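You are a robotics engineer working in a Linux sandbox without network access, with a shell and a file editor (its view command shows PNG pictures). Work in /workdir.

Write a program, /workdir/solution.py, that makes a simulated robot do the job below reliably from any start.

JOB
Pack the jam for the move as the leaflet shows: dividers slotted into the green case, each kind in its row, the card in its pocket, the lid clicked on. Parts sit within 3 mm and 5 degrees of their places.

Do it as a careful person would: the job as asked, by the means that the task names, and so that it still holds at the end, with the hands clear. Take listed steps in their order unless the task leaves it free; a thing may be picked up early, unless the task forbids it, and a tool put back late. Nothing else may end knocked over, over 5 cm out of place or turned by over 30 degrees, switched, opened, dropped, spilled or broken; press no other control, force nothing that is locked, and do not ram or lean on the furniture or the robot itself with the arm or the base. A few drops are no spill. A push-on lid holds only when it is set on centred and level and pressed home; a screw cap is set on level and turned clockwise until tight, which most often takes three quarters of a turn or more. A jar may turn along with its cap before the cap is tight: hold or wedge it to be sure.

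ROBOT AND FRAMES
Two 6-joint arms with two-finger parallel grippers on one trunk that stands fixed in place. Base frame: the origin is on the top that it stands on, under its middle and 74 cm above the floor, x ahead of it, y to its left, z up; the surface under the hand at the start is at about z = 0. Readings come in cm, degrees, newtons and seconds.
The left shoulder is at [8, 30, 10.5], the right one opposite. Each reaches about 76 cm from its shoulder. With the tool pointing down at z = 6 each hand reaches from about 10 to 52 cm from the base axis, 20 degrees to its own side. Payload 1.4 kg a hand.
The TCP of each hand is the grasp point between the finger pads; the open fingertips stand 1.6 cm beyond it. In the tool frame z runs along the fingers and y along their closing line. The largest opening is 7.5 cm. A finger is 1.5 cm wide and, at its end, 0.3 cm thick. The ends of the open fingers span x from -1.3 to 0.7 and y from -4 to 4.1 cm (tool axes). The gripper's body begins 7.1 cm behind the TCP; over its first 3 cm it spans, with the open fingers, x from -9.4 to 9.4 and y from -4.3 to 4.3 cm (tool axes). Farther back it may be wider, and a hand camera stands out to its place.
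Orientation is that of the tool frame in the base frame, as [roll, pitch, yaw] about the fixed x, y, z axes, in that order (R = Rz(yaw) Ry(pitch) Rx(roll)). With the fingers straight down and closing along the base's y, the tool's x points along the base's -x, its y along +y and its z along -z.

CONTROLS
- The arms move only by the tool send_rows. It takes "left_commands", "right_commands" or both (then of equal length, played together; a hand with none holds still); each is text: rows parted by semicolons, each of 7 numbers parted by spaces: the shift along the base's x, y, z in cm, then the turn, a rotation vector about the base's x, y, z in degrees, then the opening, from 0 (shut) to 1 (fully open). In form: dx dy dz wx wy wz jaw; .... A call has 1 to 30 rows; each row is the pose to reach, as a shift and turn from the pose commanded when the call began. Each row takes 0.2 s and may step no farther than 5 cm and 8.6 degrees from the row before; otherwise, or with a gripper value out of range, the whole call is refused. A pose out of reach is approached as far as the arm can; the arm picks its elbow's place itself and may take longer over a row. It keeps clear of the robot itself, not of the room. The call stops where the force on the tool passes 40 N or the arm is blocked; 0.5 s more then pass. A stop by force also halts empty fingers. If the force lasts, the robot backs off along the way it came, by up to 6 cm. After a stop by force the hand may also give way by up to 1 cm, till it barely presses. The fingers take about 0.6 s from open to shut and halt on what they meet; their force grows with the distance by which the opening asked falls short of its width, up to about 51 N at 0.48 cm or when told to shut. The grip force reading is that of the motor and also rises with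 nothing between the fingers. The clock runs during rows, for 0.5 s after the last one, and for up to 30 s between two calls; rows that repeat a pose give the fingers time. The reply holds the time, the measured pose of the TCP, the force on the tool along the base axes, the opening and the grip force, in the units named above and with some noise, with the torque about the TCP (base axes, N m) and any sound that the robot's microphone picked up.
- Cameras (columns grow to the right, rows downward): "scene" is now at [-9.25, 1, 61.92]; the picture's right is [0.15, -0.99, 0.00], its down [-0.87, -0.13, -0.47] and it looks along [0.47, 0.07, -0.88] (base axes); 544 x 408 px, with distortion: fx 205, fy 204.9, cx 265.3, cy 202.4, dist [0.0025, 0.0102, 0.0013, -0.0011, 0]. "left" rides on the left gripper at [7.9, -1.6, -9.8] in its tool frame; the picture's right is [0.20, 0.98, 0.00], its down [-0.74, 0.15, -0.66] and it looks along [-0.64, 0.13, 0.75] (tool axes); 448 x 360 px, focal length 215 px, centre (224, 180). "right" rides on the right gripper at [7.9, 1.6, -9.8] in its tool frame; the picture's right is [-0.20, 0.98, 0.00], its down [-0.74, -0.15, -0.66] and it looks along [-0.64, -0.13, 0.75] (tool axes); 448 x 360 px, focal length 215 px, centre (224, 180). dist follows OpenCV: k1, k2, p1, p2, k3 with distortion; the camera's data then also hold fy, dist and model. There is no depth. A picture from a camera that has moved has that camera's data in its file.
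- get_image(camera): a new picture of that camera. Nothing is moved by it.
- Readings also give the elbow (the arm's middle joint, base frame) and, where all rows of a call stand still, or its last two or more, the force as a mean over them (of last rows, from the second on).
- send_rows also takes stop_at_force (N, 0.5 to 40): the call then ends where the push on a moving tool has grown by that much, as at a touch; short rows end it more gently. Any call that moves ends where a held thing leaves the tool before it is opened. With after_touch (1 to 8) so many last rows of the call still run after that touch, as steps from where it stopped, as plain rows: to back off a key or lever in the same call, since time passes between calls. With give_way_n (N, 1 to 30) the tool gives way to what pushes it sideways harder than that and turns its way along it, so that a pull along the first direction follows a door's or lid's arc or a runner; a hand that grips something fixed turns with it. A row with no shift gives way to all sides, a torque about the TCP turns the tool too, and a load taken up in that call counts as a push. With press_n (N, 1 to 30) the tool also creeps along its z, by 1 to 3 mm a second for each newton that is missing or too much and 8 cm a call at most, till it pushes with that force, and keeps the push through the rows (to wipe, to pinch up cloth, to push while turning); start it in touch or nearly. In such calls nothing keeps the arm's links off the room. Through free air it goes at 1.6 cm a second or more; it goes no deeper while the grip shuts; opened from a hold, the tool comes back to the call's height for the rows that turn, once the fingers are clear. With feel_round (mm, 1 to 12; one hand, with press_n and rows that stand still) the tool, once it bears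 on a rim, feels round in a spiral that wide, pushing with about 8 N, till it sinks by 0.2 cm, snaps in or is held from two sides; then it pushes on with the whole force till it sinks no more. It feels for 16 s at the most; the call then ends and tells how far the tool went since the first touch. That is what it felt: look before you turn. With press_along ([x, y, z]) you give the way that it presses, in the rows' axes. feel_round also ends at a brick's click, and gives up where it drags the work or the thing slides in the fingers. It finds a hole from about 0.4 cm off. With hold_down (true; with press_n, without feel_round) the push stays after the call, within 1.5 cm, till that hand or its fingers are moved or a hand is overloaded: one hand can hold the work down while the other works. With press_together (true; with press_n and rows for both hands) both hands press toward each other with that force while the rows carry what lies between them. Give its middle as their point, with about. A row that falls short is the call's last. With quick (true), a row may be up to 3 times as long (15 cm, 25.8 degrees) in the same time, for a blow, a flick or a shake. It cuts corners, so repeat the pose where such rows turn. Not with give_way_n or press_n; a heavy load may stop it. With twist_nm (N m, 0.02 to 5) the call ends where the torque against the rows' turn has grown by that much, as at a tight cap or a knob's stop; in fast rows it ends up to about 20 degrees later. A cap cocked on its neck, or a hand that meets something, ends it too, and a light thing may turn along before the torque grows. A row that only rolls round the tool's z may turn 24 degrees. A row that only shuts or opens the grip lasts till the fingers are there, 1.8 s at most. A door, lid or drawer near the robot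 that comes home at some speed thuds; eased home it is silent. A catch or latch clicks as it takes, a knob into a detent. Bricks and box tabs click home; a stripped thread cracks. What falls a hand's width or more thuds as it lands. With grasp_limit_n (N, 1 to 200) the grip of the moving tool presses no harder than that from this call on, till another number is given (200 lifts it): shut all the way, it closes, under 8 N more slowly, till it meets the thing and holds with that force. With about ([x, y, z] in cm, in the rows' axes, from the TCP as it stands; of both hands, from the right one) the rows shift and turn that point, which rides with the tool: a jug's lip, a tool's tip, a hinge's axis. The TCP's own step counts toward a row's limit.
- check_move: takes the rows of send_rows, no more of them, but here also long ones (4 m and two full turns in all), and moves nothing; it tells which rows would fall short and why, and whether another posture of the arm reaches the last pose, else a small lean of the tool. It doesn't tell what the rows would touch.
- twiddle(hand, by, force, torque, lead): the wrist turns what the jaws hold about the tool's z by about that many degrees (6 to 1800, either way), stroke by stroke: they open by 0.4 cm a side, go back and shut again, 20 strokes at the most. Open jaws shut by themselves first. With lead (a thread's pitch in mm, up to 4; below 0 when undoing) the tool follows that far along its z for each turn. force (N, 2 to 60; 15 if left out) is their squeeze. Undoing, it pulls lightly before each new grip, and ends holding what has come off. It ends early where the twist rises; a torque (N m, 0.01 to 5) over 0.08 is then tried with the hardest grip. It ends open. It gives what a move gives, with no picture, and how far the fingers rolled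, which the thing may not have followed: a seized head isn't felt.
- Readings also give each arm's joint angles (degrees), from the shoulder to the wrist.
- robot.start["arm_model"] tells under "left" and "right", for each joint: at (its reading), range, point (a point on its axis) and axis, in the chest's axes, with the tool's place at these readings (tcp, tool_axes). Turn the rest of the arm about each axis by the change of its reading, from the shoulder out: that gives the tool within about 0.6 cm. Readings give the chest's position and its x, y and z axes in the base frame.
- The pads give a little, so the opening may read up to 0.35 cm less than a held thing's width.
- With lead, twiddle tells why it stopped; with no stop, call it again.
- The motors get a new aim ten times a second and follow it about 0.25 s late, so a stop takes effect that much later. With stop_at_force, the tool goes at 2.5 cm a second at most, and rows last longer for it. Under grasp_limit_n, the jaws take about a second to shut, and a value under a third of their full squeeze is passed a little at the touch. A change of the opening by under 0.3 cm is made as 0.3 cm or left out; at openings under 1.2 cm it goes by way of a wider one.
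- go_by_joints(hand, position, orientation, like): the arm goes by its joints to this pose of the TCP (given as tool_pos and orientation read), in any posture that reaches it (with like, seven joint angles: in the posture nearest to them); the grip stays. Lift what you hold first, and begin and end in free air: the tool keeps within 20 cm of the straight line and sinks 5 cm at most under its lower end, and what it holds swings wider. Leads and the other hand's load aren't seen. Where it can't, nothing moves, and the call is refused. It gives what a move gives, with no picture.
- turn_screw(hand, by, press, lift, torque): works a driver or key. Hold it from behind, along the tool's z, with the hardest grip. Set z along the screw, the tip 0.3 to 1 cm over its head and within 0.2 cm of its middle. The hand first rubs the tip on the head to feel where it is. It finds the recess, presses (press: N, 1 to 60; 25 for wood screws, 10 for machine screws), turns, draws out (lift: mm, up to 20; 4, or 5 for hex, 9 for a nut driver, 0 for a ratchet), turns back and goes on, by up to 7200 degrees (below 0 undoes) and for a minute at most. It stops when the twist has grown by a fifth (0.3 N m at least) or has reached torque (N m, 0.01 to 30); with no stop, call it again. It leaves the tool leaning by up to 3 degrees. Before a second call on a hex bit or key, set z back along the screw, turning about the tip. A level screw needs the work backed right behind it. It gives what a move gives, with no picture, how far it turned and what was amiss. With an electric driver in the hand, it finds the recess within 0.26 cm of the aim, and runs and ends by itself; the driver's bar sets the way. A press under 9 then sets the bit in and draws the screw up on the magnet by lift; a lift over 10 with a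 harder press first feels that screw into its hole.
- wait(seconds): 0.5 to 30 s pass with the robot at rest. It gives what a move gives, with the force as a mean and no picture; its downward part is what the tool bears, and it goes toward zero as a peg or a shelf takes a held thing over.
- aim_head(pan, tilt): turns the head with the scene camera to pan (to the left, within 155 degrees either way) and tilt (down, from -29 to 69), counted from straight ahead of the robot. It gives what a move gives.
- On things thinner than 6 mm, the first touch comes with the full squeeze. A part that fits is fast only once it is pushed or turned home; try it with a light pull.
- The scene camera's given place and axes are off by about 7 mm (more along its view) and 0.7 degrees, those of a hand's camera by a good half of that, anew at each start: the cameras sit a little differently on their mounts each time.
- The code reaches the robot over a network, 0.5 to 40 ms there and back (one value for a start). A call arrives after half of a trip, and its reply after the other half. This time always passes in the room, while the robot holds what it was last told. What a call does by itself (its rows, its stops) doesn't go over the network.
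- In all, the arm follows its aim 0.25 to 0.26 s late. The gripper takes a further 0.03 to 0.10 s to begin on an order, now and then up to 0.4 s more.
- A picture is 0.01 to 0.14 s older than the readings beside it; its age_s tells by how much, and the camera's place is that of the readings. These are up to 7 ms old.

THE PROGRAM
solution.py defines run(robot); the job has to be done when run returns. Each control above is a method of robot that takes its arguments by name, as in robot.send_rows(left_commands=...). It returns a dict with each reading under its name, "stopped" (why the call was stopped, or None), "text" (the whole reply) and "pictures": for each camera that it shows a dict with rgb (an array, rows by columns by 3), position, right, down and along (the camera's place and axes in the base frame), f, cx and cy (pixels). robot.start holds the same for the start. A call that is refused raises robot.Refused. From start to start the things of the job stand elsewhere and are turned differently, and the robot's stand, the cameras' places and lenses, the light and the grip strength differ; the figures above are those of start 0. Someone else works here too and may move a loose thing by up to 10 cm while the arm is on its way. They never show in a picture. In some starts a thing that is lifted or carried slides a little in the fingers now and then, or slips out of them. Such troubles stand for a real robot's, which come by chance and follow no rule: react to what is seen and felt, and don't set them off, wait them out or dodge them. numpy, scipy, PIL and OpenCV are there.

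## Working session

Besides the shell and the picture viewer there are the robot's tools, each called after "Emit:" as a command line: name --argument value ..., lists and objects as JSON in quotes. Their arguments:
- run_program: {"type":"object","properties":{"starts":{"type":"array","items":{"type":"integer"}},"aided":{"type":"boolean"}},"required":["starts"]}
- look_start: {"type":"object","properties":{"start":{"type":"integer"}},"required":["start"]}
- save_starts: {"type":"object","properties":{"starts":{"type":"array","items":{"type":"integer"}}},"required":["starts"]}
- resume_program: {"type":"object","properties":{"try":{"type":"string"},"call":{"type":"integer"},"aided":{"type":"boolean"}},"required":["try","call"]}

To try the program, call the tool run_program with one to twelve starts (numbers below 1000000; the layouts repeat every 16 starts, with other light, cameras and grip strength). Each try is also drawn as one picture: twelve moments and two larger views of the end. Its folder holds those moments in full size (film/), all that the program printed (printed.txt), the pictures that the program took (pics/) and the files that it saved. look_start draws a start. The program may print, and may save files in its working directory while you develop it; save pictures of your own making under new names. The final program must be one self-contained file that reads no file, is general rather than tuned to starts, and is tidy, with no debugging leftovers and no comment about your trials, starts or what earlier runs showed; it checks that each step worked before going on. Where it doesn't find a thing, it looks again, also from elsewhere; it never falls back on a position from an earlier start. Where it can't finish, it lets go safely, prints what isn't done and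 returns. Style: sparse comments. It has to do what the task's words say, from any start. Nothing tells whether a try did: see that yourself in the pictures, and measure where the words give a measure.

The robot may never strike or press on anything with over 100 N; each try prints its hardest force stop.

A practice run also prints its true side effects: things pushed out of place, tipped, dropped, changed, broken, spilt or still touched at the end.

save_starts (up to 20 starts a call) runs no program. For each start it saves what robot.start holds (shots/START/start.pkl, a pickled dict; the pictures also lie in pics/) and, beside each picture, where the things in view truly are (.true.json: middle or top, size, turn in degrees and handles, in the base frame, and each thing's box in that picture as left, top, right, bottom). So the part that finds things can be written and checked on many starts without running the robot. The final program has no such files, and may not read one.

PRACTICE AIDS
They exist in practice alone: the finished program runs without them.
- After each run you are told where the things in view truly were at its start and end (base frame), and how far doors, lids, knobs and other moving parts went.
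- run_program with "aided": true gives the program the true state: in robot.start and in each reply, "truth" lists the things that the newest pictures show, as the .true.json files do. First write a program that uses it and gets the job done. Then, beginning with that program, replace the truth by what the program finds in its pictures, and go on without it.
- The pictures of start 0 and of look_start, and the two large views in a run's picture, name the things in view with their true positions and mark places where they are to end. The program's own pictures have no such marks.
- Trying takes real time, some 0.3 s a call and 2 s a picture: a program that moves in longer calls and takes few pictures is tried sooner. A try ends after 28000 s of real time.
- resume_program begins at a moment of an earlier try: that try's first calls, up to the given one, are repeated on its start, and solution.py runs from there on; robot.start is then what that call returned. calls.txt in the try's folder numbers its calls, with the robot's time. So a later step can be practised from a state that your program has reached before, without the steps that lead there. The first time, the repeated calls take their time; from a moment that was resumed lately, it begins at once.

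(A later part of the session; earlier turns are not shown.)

```bash
cd /workdir; ls; ls ends | tail; cat score.py; cat ends/062.txt 2>/dev/null | head -3; ls runs | tail -15; cmp solution.py old/solution_063_final.py && echo same
```

```text
__pycache__
around.py
att.py
brief.sh
build.sh
crop.py
debug.txt
dev.py
e1.py
e2.py
ed.py
ends
eps.py
jar.py
lint.py
mont.py
old
pics
replay.py
rerun.py
runs
score.py
shots
show.py
solution.py
src
start0
t1.py
t10.py
t11.py
t12.py
t13.py
t14.py
t15.py
t16.py
t17.py
t18.py
t19.py
t2.py
t20.py
t21.py
t22.py
t23.py
t24.py
t25.py
t26.py
t27.py
t28.py
t29.py
t3.py
t30.py
t31.py
t32.py
t33.py
t34.py
t35.py
t36.py
t37.py
t38.py
t39.py
t4.py
t40.py
t41.py
t42.py
t43.py
t44.py
t45.py
t46.py
t47.py
t48.py
t49.py
t5.py
t50.py
t51.py
t52.py
t53.py
t54.py
t55.py
t56.py
t57.py
t58.py
t59.py
t6.py
t60.py
t61.py
t62.py
t63.py
t64.py
t65.py
t66.py
t67.py
t68.py
t69.py
t7.py
t70.py
t71.py
t72.py
t73.py
t74.py
t75.py
t76.py
t77.py
t78.py
t79.py
t8.py
t80.py
t81.py
t82.py
t83.py
t83r.py
t84.py
t85.py
t86.py
t87.py
t88.py
t9.py
v
039.txt
047.txt
048.txt
049.txt
056.txt
import re,sys,numpy as np
P={'white':[(0,2.95,2.6,0),(0,-2.95,2.6,0)],'blue':[(2.95,0,2.6,90),(-2.95,0,2.6,90)],'fragile':[(0,-10.27,3.8,0)],'clear':[(0,0,7.2,0)]}
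for k,y in (('cherry',5.9),('peach',0),('fig',-5.9)): P[k]=[(x,y,3.8,None) for x in(-5.9,0,5.9)]
for line in open(sys.argv[1]):
    s,rest=line.split(':',1); it=[]
    for part in rest.split(';'):
        m=re.match(r'\s*(\w+).*\[(.*)\](?:, turned (\S+))?',part); it.append((m[1],np.array(eval(m[2])),float(m[3]) if m[3] else None))
    _,c,yaw=it[0]; best=None
    # the frame: the reported case pose, refined within its rounding by the dividers, card and lid
    for dx in np.linspace(-.05,.05,5):
      for dy in np.linspace(-.05,.05,5):
        for da in np.linspace(-.5,.5,11):
            a=np.radians(yaw+da); R=np.array([[np.cos(a),-np.sin(a)],[np.sin(a),np.cos(a)]]); o=c[:2]+[dx,dy]+R@[0,.6]; E=[];used=set()
            for n,p,t in it[1:]:
                l=np.r_[R.T@(p[:2]-o),p[2]]; i=min(range(len(P[n])),key=lambda i:np.linalg.norm(l-P[n][i][:3])); q=P[n][i]; used.add((n,i))
                E.append((n,np.linalg.norm(l-q[:3]),0 if q[3] is None else abs((t-yaw-da-q[3]+90)%180-90),q[3] is None))
            cost=sum(e[1]**2*(0.3 if e[3] else 1) for e in E)
            if best is None or cost<best[0]: best=cost,E,len(used)
    E=best[1]; w=max(E,key=lambda e:e[1])
    print(s,'sites',best[2],'worst %s %.2f'%w[:2],'turn %.1f'%max(e[2] for e in E),'|',' '.join('%d'%round(100*e[1]) for e in E))
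060_start121
061_start121
062_start121
063_start135
063_start136
063_start137
063_start138
063_start139
063_start140
063_start141
063_start142
063_start143
063_start144
063_start145
063_start146
same
```

```bash
cd /workdir; cat > ends/063.txt <<'EOF'
135: jam [31.5,-19.3,2.6], turned -88; white [35.0,-19.2,2.6], turned -88; blue [32.2,-22.2,2.6], turned -178; white [29.1,-19.3,2.6], turned -88; blue [32.0,-16.3,2.6], turned -178; fragile [21.8,-19.6,3.8], turned -89; cherry [37.7,-13.2,3.8]; cherry [37.9,-19.1,3.8]; cherry [38.0,-24.9,3.8]; peach [31.8,-13.4,3.8]; peach [32.1,-19.2,3.8]; peach [32.1,-25.1,3.8]; fig [26.0,-19.4,3.8]; fig [26.0,-13.6,3.8]; fig [26.1,-25.3,3.8]; clear [32.1,-19.3,7.2], turned 92
136: jam [33.6,-8.2,2.6], turned -91; white [37.1,-8.2,2.6], turned -90; blue [34.2,-11.2,2.6], turned 180; white [31.2,-8.1,2.6], turned -90; blue [34.1,-5.2,2.6], turned 179; fragile [23.9,-8.1,3.8], turned -91; cherry [40.0,-8.2,3.8]; cherry [39.9,-14.0,3.8]; cherry [40.1,-2.3,3.8]; peach [34.2,-8.1,3.8]; peach [34.1,-14.2,3.8]; peach [34.2,-2.1,3.8]; fig [28.1,-14.1,3.8]; fig [28.2,-8.1,3.8]; fig [28.3,-2.1,3.8]; clear [34.2,-8.2,7.2], turned -90
137: jam [36.2,22.2,2.6], turned -179; white [36.3,18.6,2.6], turned -179; blue [33.3,21.5,2.6], turned 91; white [36.2,24.5,2.6], turned -179; blue [39.2,21.7,2.6], turned 91; fragile [36.0,31.8,3.8], turned -179; cherry [42.2,15.8,3.8]; cherry [36.3,15.7,3.8]; cherry [30.5,15.6,3.8]; peach [30.4,21.5,3.8]; peach [36.2,21.6,3.8]; peach [42.1,21.8,3.8]; fig [42.0,27.6,3.8]; fig [36.1,27.5,3.8]; fig [30.2,27.4,3.8]; clear [36.2,21.6,7.2], turned -179
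138: jam [32.9,1.8,2.6], turned 103; white [29.4,1.0,2.6], turned -77; blue [31.7,4.6,2.6], turned -167; white [35.1,2.3,2.6], turned -77; blue [32.9,-1.2,2.6], turned -167; fragile [42.3,3.8,3.8], turned -77; cherry [25.2,6.2,3.8]; cherry [27.8,-5.4,3.8]; cherry [26.5,0.3,3.8]; peach [32.4,1.8,3.8]; peach [33.5,-3.9,3.8]; peach [31.0,7.5,3.8]; fig [39.4,-2.7,3.8]; fig [36.7,8.9,3.8]; fig [37.9,2.9,3.8]; clear [32.3,1.7,7.2], turned -78
139: jam [33.3,-6.6,2.6], turned -89; white [36.9,-6.5,2.6], turned -88; blue [34.0,-9.6,2.6], turned -178; white [31.0,-6.7,2.6], turned -89; blue [33.9,-3.7,2.6], turned -179; fragile [23.7,-6.9,3.8], turned -89; cherry [39.7,-0.7,3.8]; cherry [39.9,-12.3,3.8]; cherry [39.8,-6.5,3.8]; peach [34.0,-12.5,3.8]; peach [33.8,-0.6,3.8]; peach [34.0,-6.6,3.8]; fig [27.8,-0.8,3.8]; fig [28.0,-6.8,3.8]; fig [28.1,-12.7,3.8]; clear [33.9,-6.6,7.2], turned 91
140: jam [30.8,-1.0,2.6], turned -1; white [30.9,2.5,2.6], turned 179; blue [33.8,-0.5,2.6], turned -91; white [30.8,-3.4,2.6], turned 179; blue [27.8,-0.3,2.6], turned -91; fragile [30.6,-10.6,3.8], turned 179; cherry [31.0,5.3,3.8]; cherry [36.8,5.4,3.8]; cherry [25.0,5.7,3.8]; peach [24.9,-0.3,3.8]; peach [36.8,-0.5,3.8]; peach [30.8,-0.4,3.8]; fig [30.6,-6.3,3.8]; fig [36.6,-6.4,3.8]; fig [24.8,-6.1,3.8]; clear [30.8,-0.4,7.2], turned -1
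141: jam [23.0,1.8,2.6], turned -179; white [23.0,-1.8,2.6], turned -179; blue [20.1,1.1,2.6], turned -89; white [22.9,4.1,2.6], turned -179; blue [26.0,1.3,2.6], turned -89; fragile [22.9,11.5,3.8], turned 1; cherry [23.2,-4.7,3.8]; cherry [17.2,-4.8,3.8]; cherry [29.0,-4.6,3.8]; peach [17.1,1.1,3.8]; peach [28.8,1.3,3.8]; peach [23.1,1.1,3.8]; fig [28.8,7.3,3.8]; fig [23.0,7.2,3.8]; fig [17.0,7.0,3.8]; clear [23.0,1.2,7.2], turned 2
142: jam [33.4,7.0,2.6], turned -90; white [36.9,7.0,2.6], turned -90; blue [34.0,4.1,2.6], turned 180; white [31.0,7.0,2.6], turned -90; blue [33.9,10.0,2.6], turned -180; fragile [23.8,7.0,3.8], turned -90; cherry [39.9,1.1,3.8]; cherry [39.9,12.9,3.8]; cherry [40.0,7.0,3.8]; peach [33.9,13.0,3.8]; peach [34.0,1.0,3.8]; peach [34.0,7.1,3.8]; fig [28.1,12.9,3.8]; fig [28.0,1.2,3.8]; fig [28.2,7.1,3.8]; clear [34.0,7.0,7.2], turned 90
143: jam [36.0,2.5,2.6], turned -105; white [39.5,1.5,2.6], turned -106; blue [35.8,-0.5,2.6], turned 164; white [33.8,3.1,2.6], turned -106; blue [37.5,5.2,2.6], turned -15; fragile [26.7,5.0,3.8], turned -105; cherry [43.8,6.4,3.8]; cherry [40.6,-4.9,3.8]; cherry [42.2,0.9,3.8]; peach [34.9,-3.4,3.8]; peach [38.3,7.9,3.8]; peach [36.6,2.4,3.8]; fig [32.5,9.5,3.8]; fig [29.4,-1.7,3.8]; fig [30.9,4.0,3.8]; clear [36.6,2.3,7.2], turned 74
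144: jam [27.1,15.1,2.6], turned -90; white [30.7,15.0,2.6], turned 90; blue [27.8,12.1,2.6], turned -180; white [24.8,15.0,2.6], turned 90; blue [27.8,18.0,2.6], turned -180; fragile [17.4,15.0,3.8], turned -90; cherry [33.6,9.2,3.8]; cherry [33.6,15.1,3.8]; cherry [33.6,21.0,3.8]; peach [27.7,15.0,3.8]; peach [27.8,21.0,3.8]; peach [27.7,9.1,3.8]; fig [21.8,21.0,3.8]; fig [21.9,15.1,3.8]; fig [21.8,9.1,3.8]; clear [27.7,15.1,7.2], turned -90
145: jam [35.5,-16.2,2.6], turned -90; white [39.1,-16.2,2.6], turned -90; blue [36.1,-19.2,2.6], turned -180; white [33.2,-16.2,2.6], turned -90; blue [36.1,-13.2,2.6], turned -180; fragile [25.9,-16.2,3.8], turned -90; cherry [41.9,-10.3,3.8]; cherry [41.9,-22.1,3.8]; cherry [42.0,-16.2,3.8]; peach [36.1,-10.3,3.8]; peach [36.1,-22.2,3.8]; peach [36.1,-16.3,3.8]; fig [30.1,-10.3,3.8]; fig [30.2,-22.1,3.8]; fig [30.1,-16.2,3.8]; clear [36.1,-16.2,7.2], turned -90
146: jam [37.6,-16.7,2.6], turned 13; white [36.7,-13.3,2.6], turned -167; blue [40.2,-15.5,2.6], turned -77; white [38.1,-19.0,2.6], turned -167; blue [34.6,-16.9,2.6], turned -77; fragile [39.8,-26.1,3.8], turned -166; cherry [41.8,-9.1,3.8]; cherry [30.3,-11.8,3.8]; cherry [36.0,-10.4,3.8]; peach [37.4,-16.1,3.8]; peach [43.0,-14.8,3.8]; peach [31.7,-17.5,3.8]; fig [33.0,-23.1,3.8]; fig [38.8,-21.9,3.8]; fig [44.4,-20.6,3.8]; clear [37.4,-16.1,7.2], turned 13
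EOF
python score.py ends/063.txt; cat around.py; for d in runs/063_*; do echo $d $(wc -l < $d/calls.txt) $(wc -c < $d/printed.txt); done; ls runs/063_start135; head -c 600 runs/063_start135/printed.txt; head -20 runs/063_start135/calls.txt | cut -c1-200
```

```text
135 sites 15 worst fig 0.22 turn 0.6 | 2 7 4 3 6 8 5 14 9 8 13 15 8 22 7
136 sites 15 worst peach 0.16 turn 0.5 | 2 12 3 8 4 5 14 1 7 14 16 14 5 10 7
137 sites 15 worst peach 0.10 turn 0.3 | 3 1 4 6 4 7 8 6 8 5 10 1 3 6 5
138 sites 15 worst fig 0.17 turn 0.5 | 6 8 6 2 12 3 6 12 17 17 5 13 17 14 4
139 sites 15 worst cherry 0.13 turn 0.6 | 5 4 3 6 6 13 9 4 7 11 8 10 5 9 3
140 sites 15 worst cherry 0.21 turn 0.3 | 5 5 7 7 7 21 6 8 4 9 1 8 4 7 1
141 sites 15 worst peach 0.13 turn 1.1 | 8 7 8 7 6 10 1 1 1 11 13 11 13 2 1
142 sites 15 worst fig 0.15 turn 0.0 | 4 4 4 8 10 4 4 13 11 13 8 4 11 15 4
143 sites 15 worst cherry 0.20 turn 0.5 | 4 5 1 9 7 9 14 20 15 14 9 8 10 12 3
144 sites 15 worst fragile 0.09 turn 0.1 | 6 4 5 6 9 7 6 6 7 8 8 7 8 7 7
145 sites 15 worst cherry 0.10 turn 0.0 | 5 5 5 5 7 10 10 0 0 10 10 10 0 10 0
146 sites 15 worst fig 0.15 turn 0.6 | 4 9 1 10 3 7 3 4 4 15 3 15 3 15 4
import sys,glob,os,re,cv2,numpy as np
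# rows: for each extra look-around, the two hand pictures before it and its three head pictures
rows=[]
for run in sys.argv[1:]:
    pics=sorted(glob.glob(f'runs/{run}/pics/*.png'))
    sc=[i for i,p in enumerate(pics) if 'scene' in p and not os.path.basename(p).startswith('000')][9:]
    for k in range(0,len(sc),3):
        i=sc[k]; sel=pics[i-2:i]+[pics[j] for j in (sc[k],sc[k+2])]
        ims=[]
        for p in sel:
            im=cv2.imread(p); im=(255*(im/255.)**0.7).astype(np.uint8)
            if 'scene' in p: im=im[40:340,90:460]
            im=cv2.resize(im,(370,300)); cv2.putText(im,run+' '+os.path.basename(p)[:-4],(3,14),0,0.45,(0,255,255),1); ims.append(im)
        rows.append(np.hstack(ims))
cv2.imwrite('v/a.png',np.vstack(rows)); print(len(rows))
runs/063_start135 672 0
runs/063_start136 681 0
runs/063_start137 618 0
runs/063_start138 552 0
runs/063_start139 603 0
runs/063_start140 584 0
runs/063_start141 594 0
runs/063_start142 608 0
runs/063_start143 631 0
runs/063_start144 583 0
runs/063_start145 653 0
runs/063_start146 661 0
calls.txt
film
film.png
pics
printed.txt
solution.py
1 0.9 s send_rows
2 1.0 s get_image
3 2.3 s send_rows
4 2.4 s get_image
5 3.5 s send_rows
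6 3.5 s get_image
7 4.4 s send_rows
8 4.5 s get_image
9 5.6 s send_rows
10 5.6 s get_image
11 6.8 s send_rows
12 6.8 s get_image
13 8.7 s aim_head
14 8.7 s get_image
15 10.9 s aim_head
16 10.9 s get_image
17 12.6 s aim_head
18 12.6 s get_image
19 17.4 s send_rows
20 21.4 s send_rows
```

```bash
cd /workdir; wc solution.py; grep -nE "open\(|pickle|imwrite|truth|debug|dbg|TODO|start [0-9]|trial|import |print\(" solution.py; grep -n "#" solution.py | head -100
```

```text
  2378  14795 119915 solution.py
2:import contextlib
3:import copy
4:import itertools
6:import numpy as np
7:import cv2
8:from scipy.spatial.transform import Rotation
1156:    def in_the_open(self, pic, points):
1165:        amount = np.nan_to_num(self.plan_view(pictures, key, grid)) * self.in_the_open(pictures[-1], grid)
1270:        allowed = self.in_the_open(pictures[-1], grid)
1369:        clutter = (~world.in_the_open(pic, foot - [1.5, 0, 0]) | ~world.on_table(foot, 1.5)
2376:        print('Stopped: %s. Not in place: %s.' % (trouble, ', '.join(missing)))
10:# ---------------------------------------------------------------- poses
93:# ---------------------------------------------------------------- arm geometry
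143:# ---------------------------------------------------------------- colours
145:WOOD = 0.19, -0.31  # The table's chroma without a colour cast.
204:# ---------------------------------------------------------------- pictures
283:        # The place itself comes from the slope of the light, which blur does not shift.
330:# ---------------------------------------------------------------- shapes
471:# ---------------------------------------------------------------- the things of the job
501:# The room a thing takes: blocks of half length, half width, height and rounding of the plan.
608:# ---------------------------------------------------------------- arms
646:    # Detours: a height, and the share of the way toward a distance from the shoulder.
668:    # The true joint angles differ from the readings by offsets, slopes, sag and a local ripple.
749:    # Motion
886:    # The hand camera
928:# ---------------------------------------------------------------- finding things
931:    # What a thing is sought by: a colour, its height, the size of its patch, the turn it repeats at, a pass mark.
1092:    # The scene camera
1306:# ---------------------------------------------------------------- things that lie in any pose
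1308:# Colours as logarithms of red / green, blue / green and brightness, less those of the table: mean and spread.
1344:    # What tells top from bottom: slots, print, cap. A colour, its points, and the turns that look alike.
1383:        if self.thing is world.lid:  # It may veil half of the wood in view.
1501:# ---------------------------------------------------------------- handling
1581:    # Getting to know the arms
1634:    # Planning
1794:    # Looking
1943:    # Taking and setting down
2230:    # The job
```

```bash
cd /workdir; for d in runs/063_*; do echo $d scene=$(ls $d/pics | grep -c 'scene.*png') calls=$(wc -l < $d/calls.txt) $(tail -1 $d/calls.txt); done; python around.py $(cd runs; ls -d 063_*); python -c "
import cv2; print(cv2.imread('/workdir/v/a.png').shape)"; cat rerun.py | head -60
```

```text
runs/063_start135 scene=25 calls=672 672 937.2 s send_rows
runs/063_start136 scene=16 calls=681 681 944.8 s send_rows
runs/063_start137 scene=16 calls=618 618 853.9 s send_rows
runs/063_start138 scene=10 calls=552 552 728.0 s send_rows
runs/063_start139 scene=10 calls=603 603 844.8 s send_rows
runs/063_start140 scene=10 calls=584 584 768.6 s send_rows
runs/063_start141 scene=10 calls=594 594 773.1 s send_rows
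runs/063_start142 scene=10 calls=608 608 818.3 s send_rows
runs/063_start143 scene=10 calls=631 631 855.7 s send_rows
runs/063_start144 scene=10 calls=583 583 790.8 s send_rows
runs/063_start145 scene=16 calls=653 653 923.7 s send_rows
runs/063_start146 scene=16 calls=661 661 916.0 s send_rows
13
(3900, 1480, 3)
# offline replay of an unaided try from its saved pictures: rerun.py RUN  (motions are taken as exact)
from dev import *
import os
from scipy.spatial.transform import Rotation as Ro
def fake(run, g):
    start=int(run.split('start')[1]); S=pickle.load(open(f'/workdir/shots/{start}/start.pkl','rb'))
    files=[f[:-4] for f in sorted(glob.glob(f'/workdir/runs/{run}/pics/*.png')) if not os.path.basename(f).startswith('000')]
    def cam(j): return g['pose'](Ro.from_matrix(np.array([j['right'],j['down'],j['along']]).T).as_matrix(),j['position'])
    class Rb:
        start=S; Refused=KeyError; n=0; clock=0
        def __init__(s):
            s.T={a:g['pose'](Ro.from_euler('xyz',S[a+'_orientation'],degrees=True).as_matrix(),S[a+'_tool_pos']) for a in('left','right')}; s.wd={a:7.5 for a in s.T}
            s.M={a:g['inv'](s.T[a])@cam(S['pictures'][a]) for a in s.T}; s.aim=dict(s.T)
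        def reply(s):
            r=dict(stopped=None,text='')
            for a,T in s.T.items(): r.update({a+'_orientation':Ro.from_matrix(T[:3,:3]).as_euler('xyz',degrees=True),a+'_tool_pos':T[:3,3],a+'_width':s.wd[a],a+'_force':[0,0,0]})
            return r
        def aim_head(s,**k): return s.reply()
        def send_rows(s,**k):
            for a in s.T:
                if a+'_commands' in k:
                    r=np.array(k[a+'_commands'].split(';')[-1].split(),float); s.T[a]=s.aim[a]=g['moved'](s.aim[a],r[:6]); s.wd[a]=r[6]*7.5 or s.shut()
            return s.reply()
        def shut(s): return 0.25
        def get_image(s,camera):
            f=next(f for f in files if f.endswith(camera)); s.last=f; del files[:files.index(f)+1]
            j=json.load(open(f+'.json')); j['rgb']=cv2.imread(f+'.png')[:,:,::-1]
            if camera!='scene': s.T[camera]=cam(j)@g['inv'](s.M[camera]); s.w.note(s.reply())
            return dict(pictures={camera:j})
    rb=Rb(); rb.w=g['Packer'](rb); return rb.w
```

```bash
cd /workdir; python around.py 063_start135 && cp v/a.png v/a135.png; python around.py 063_start136 063_start137 && cp v/a.png v/a136.png;  python around.py 063_start145 063_start146 && cp v/a.png v/a145.png
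```

```text
5
4
4
```

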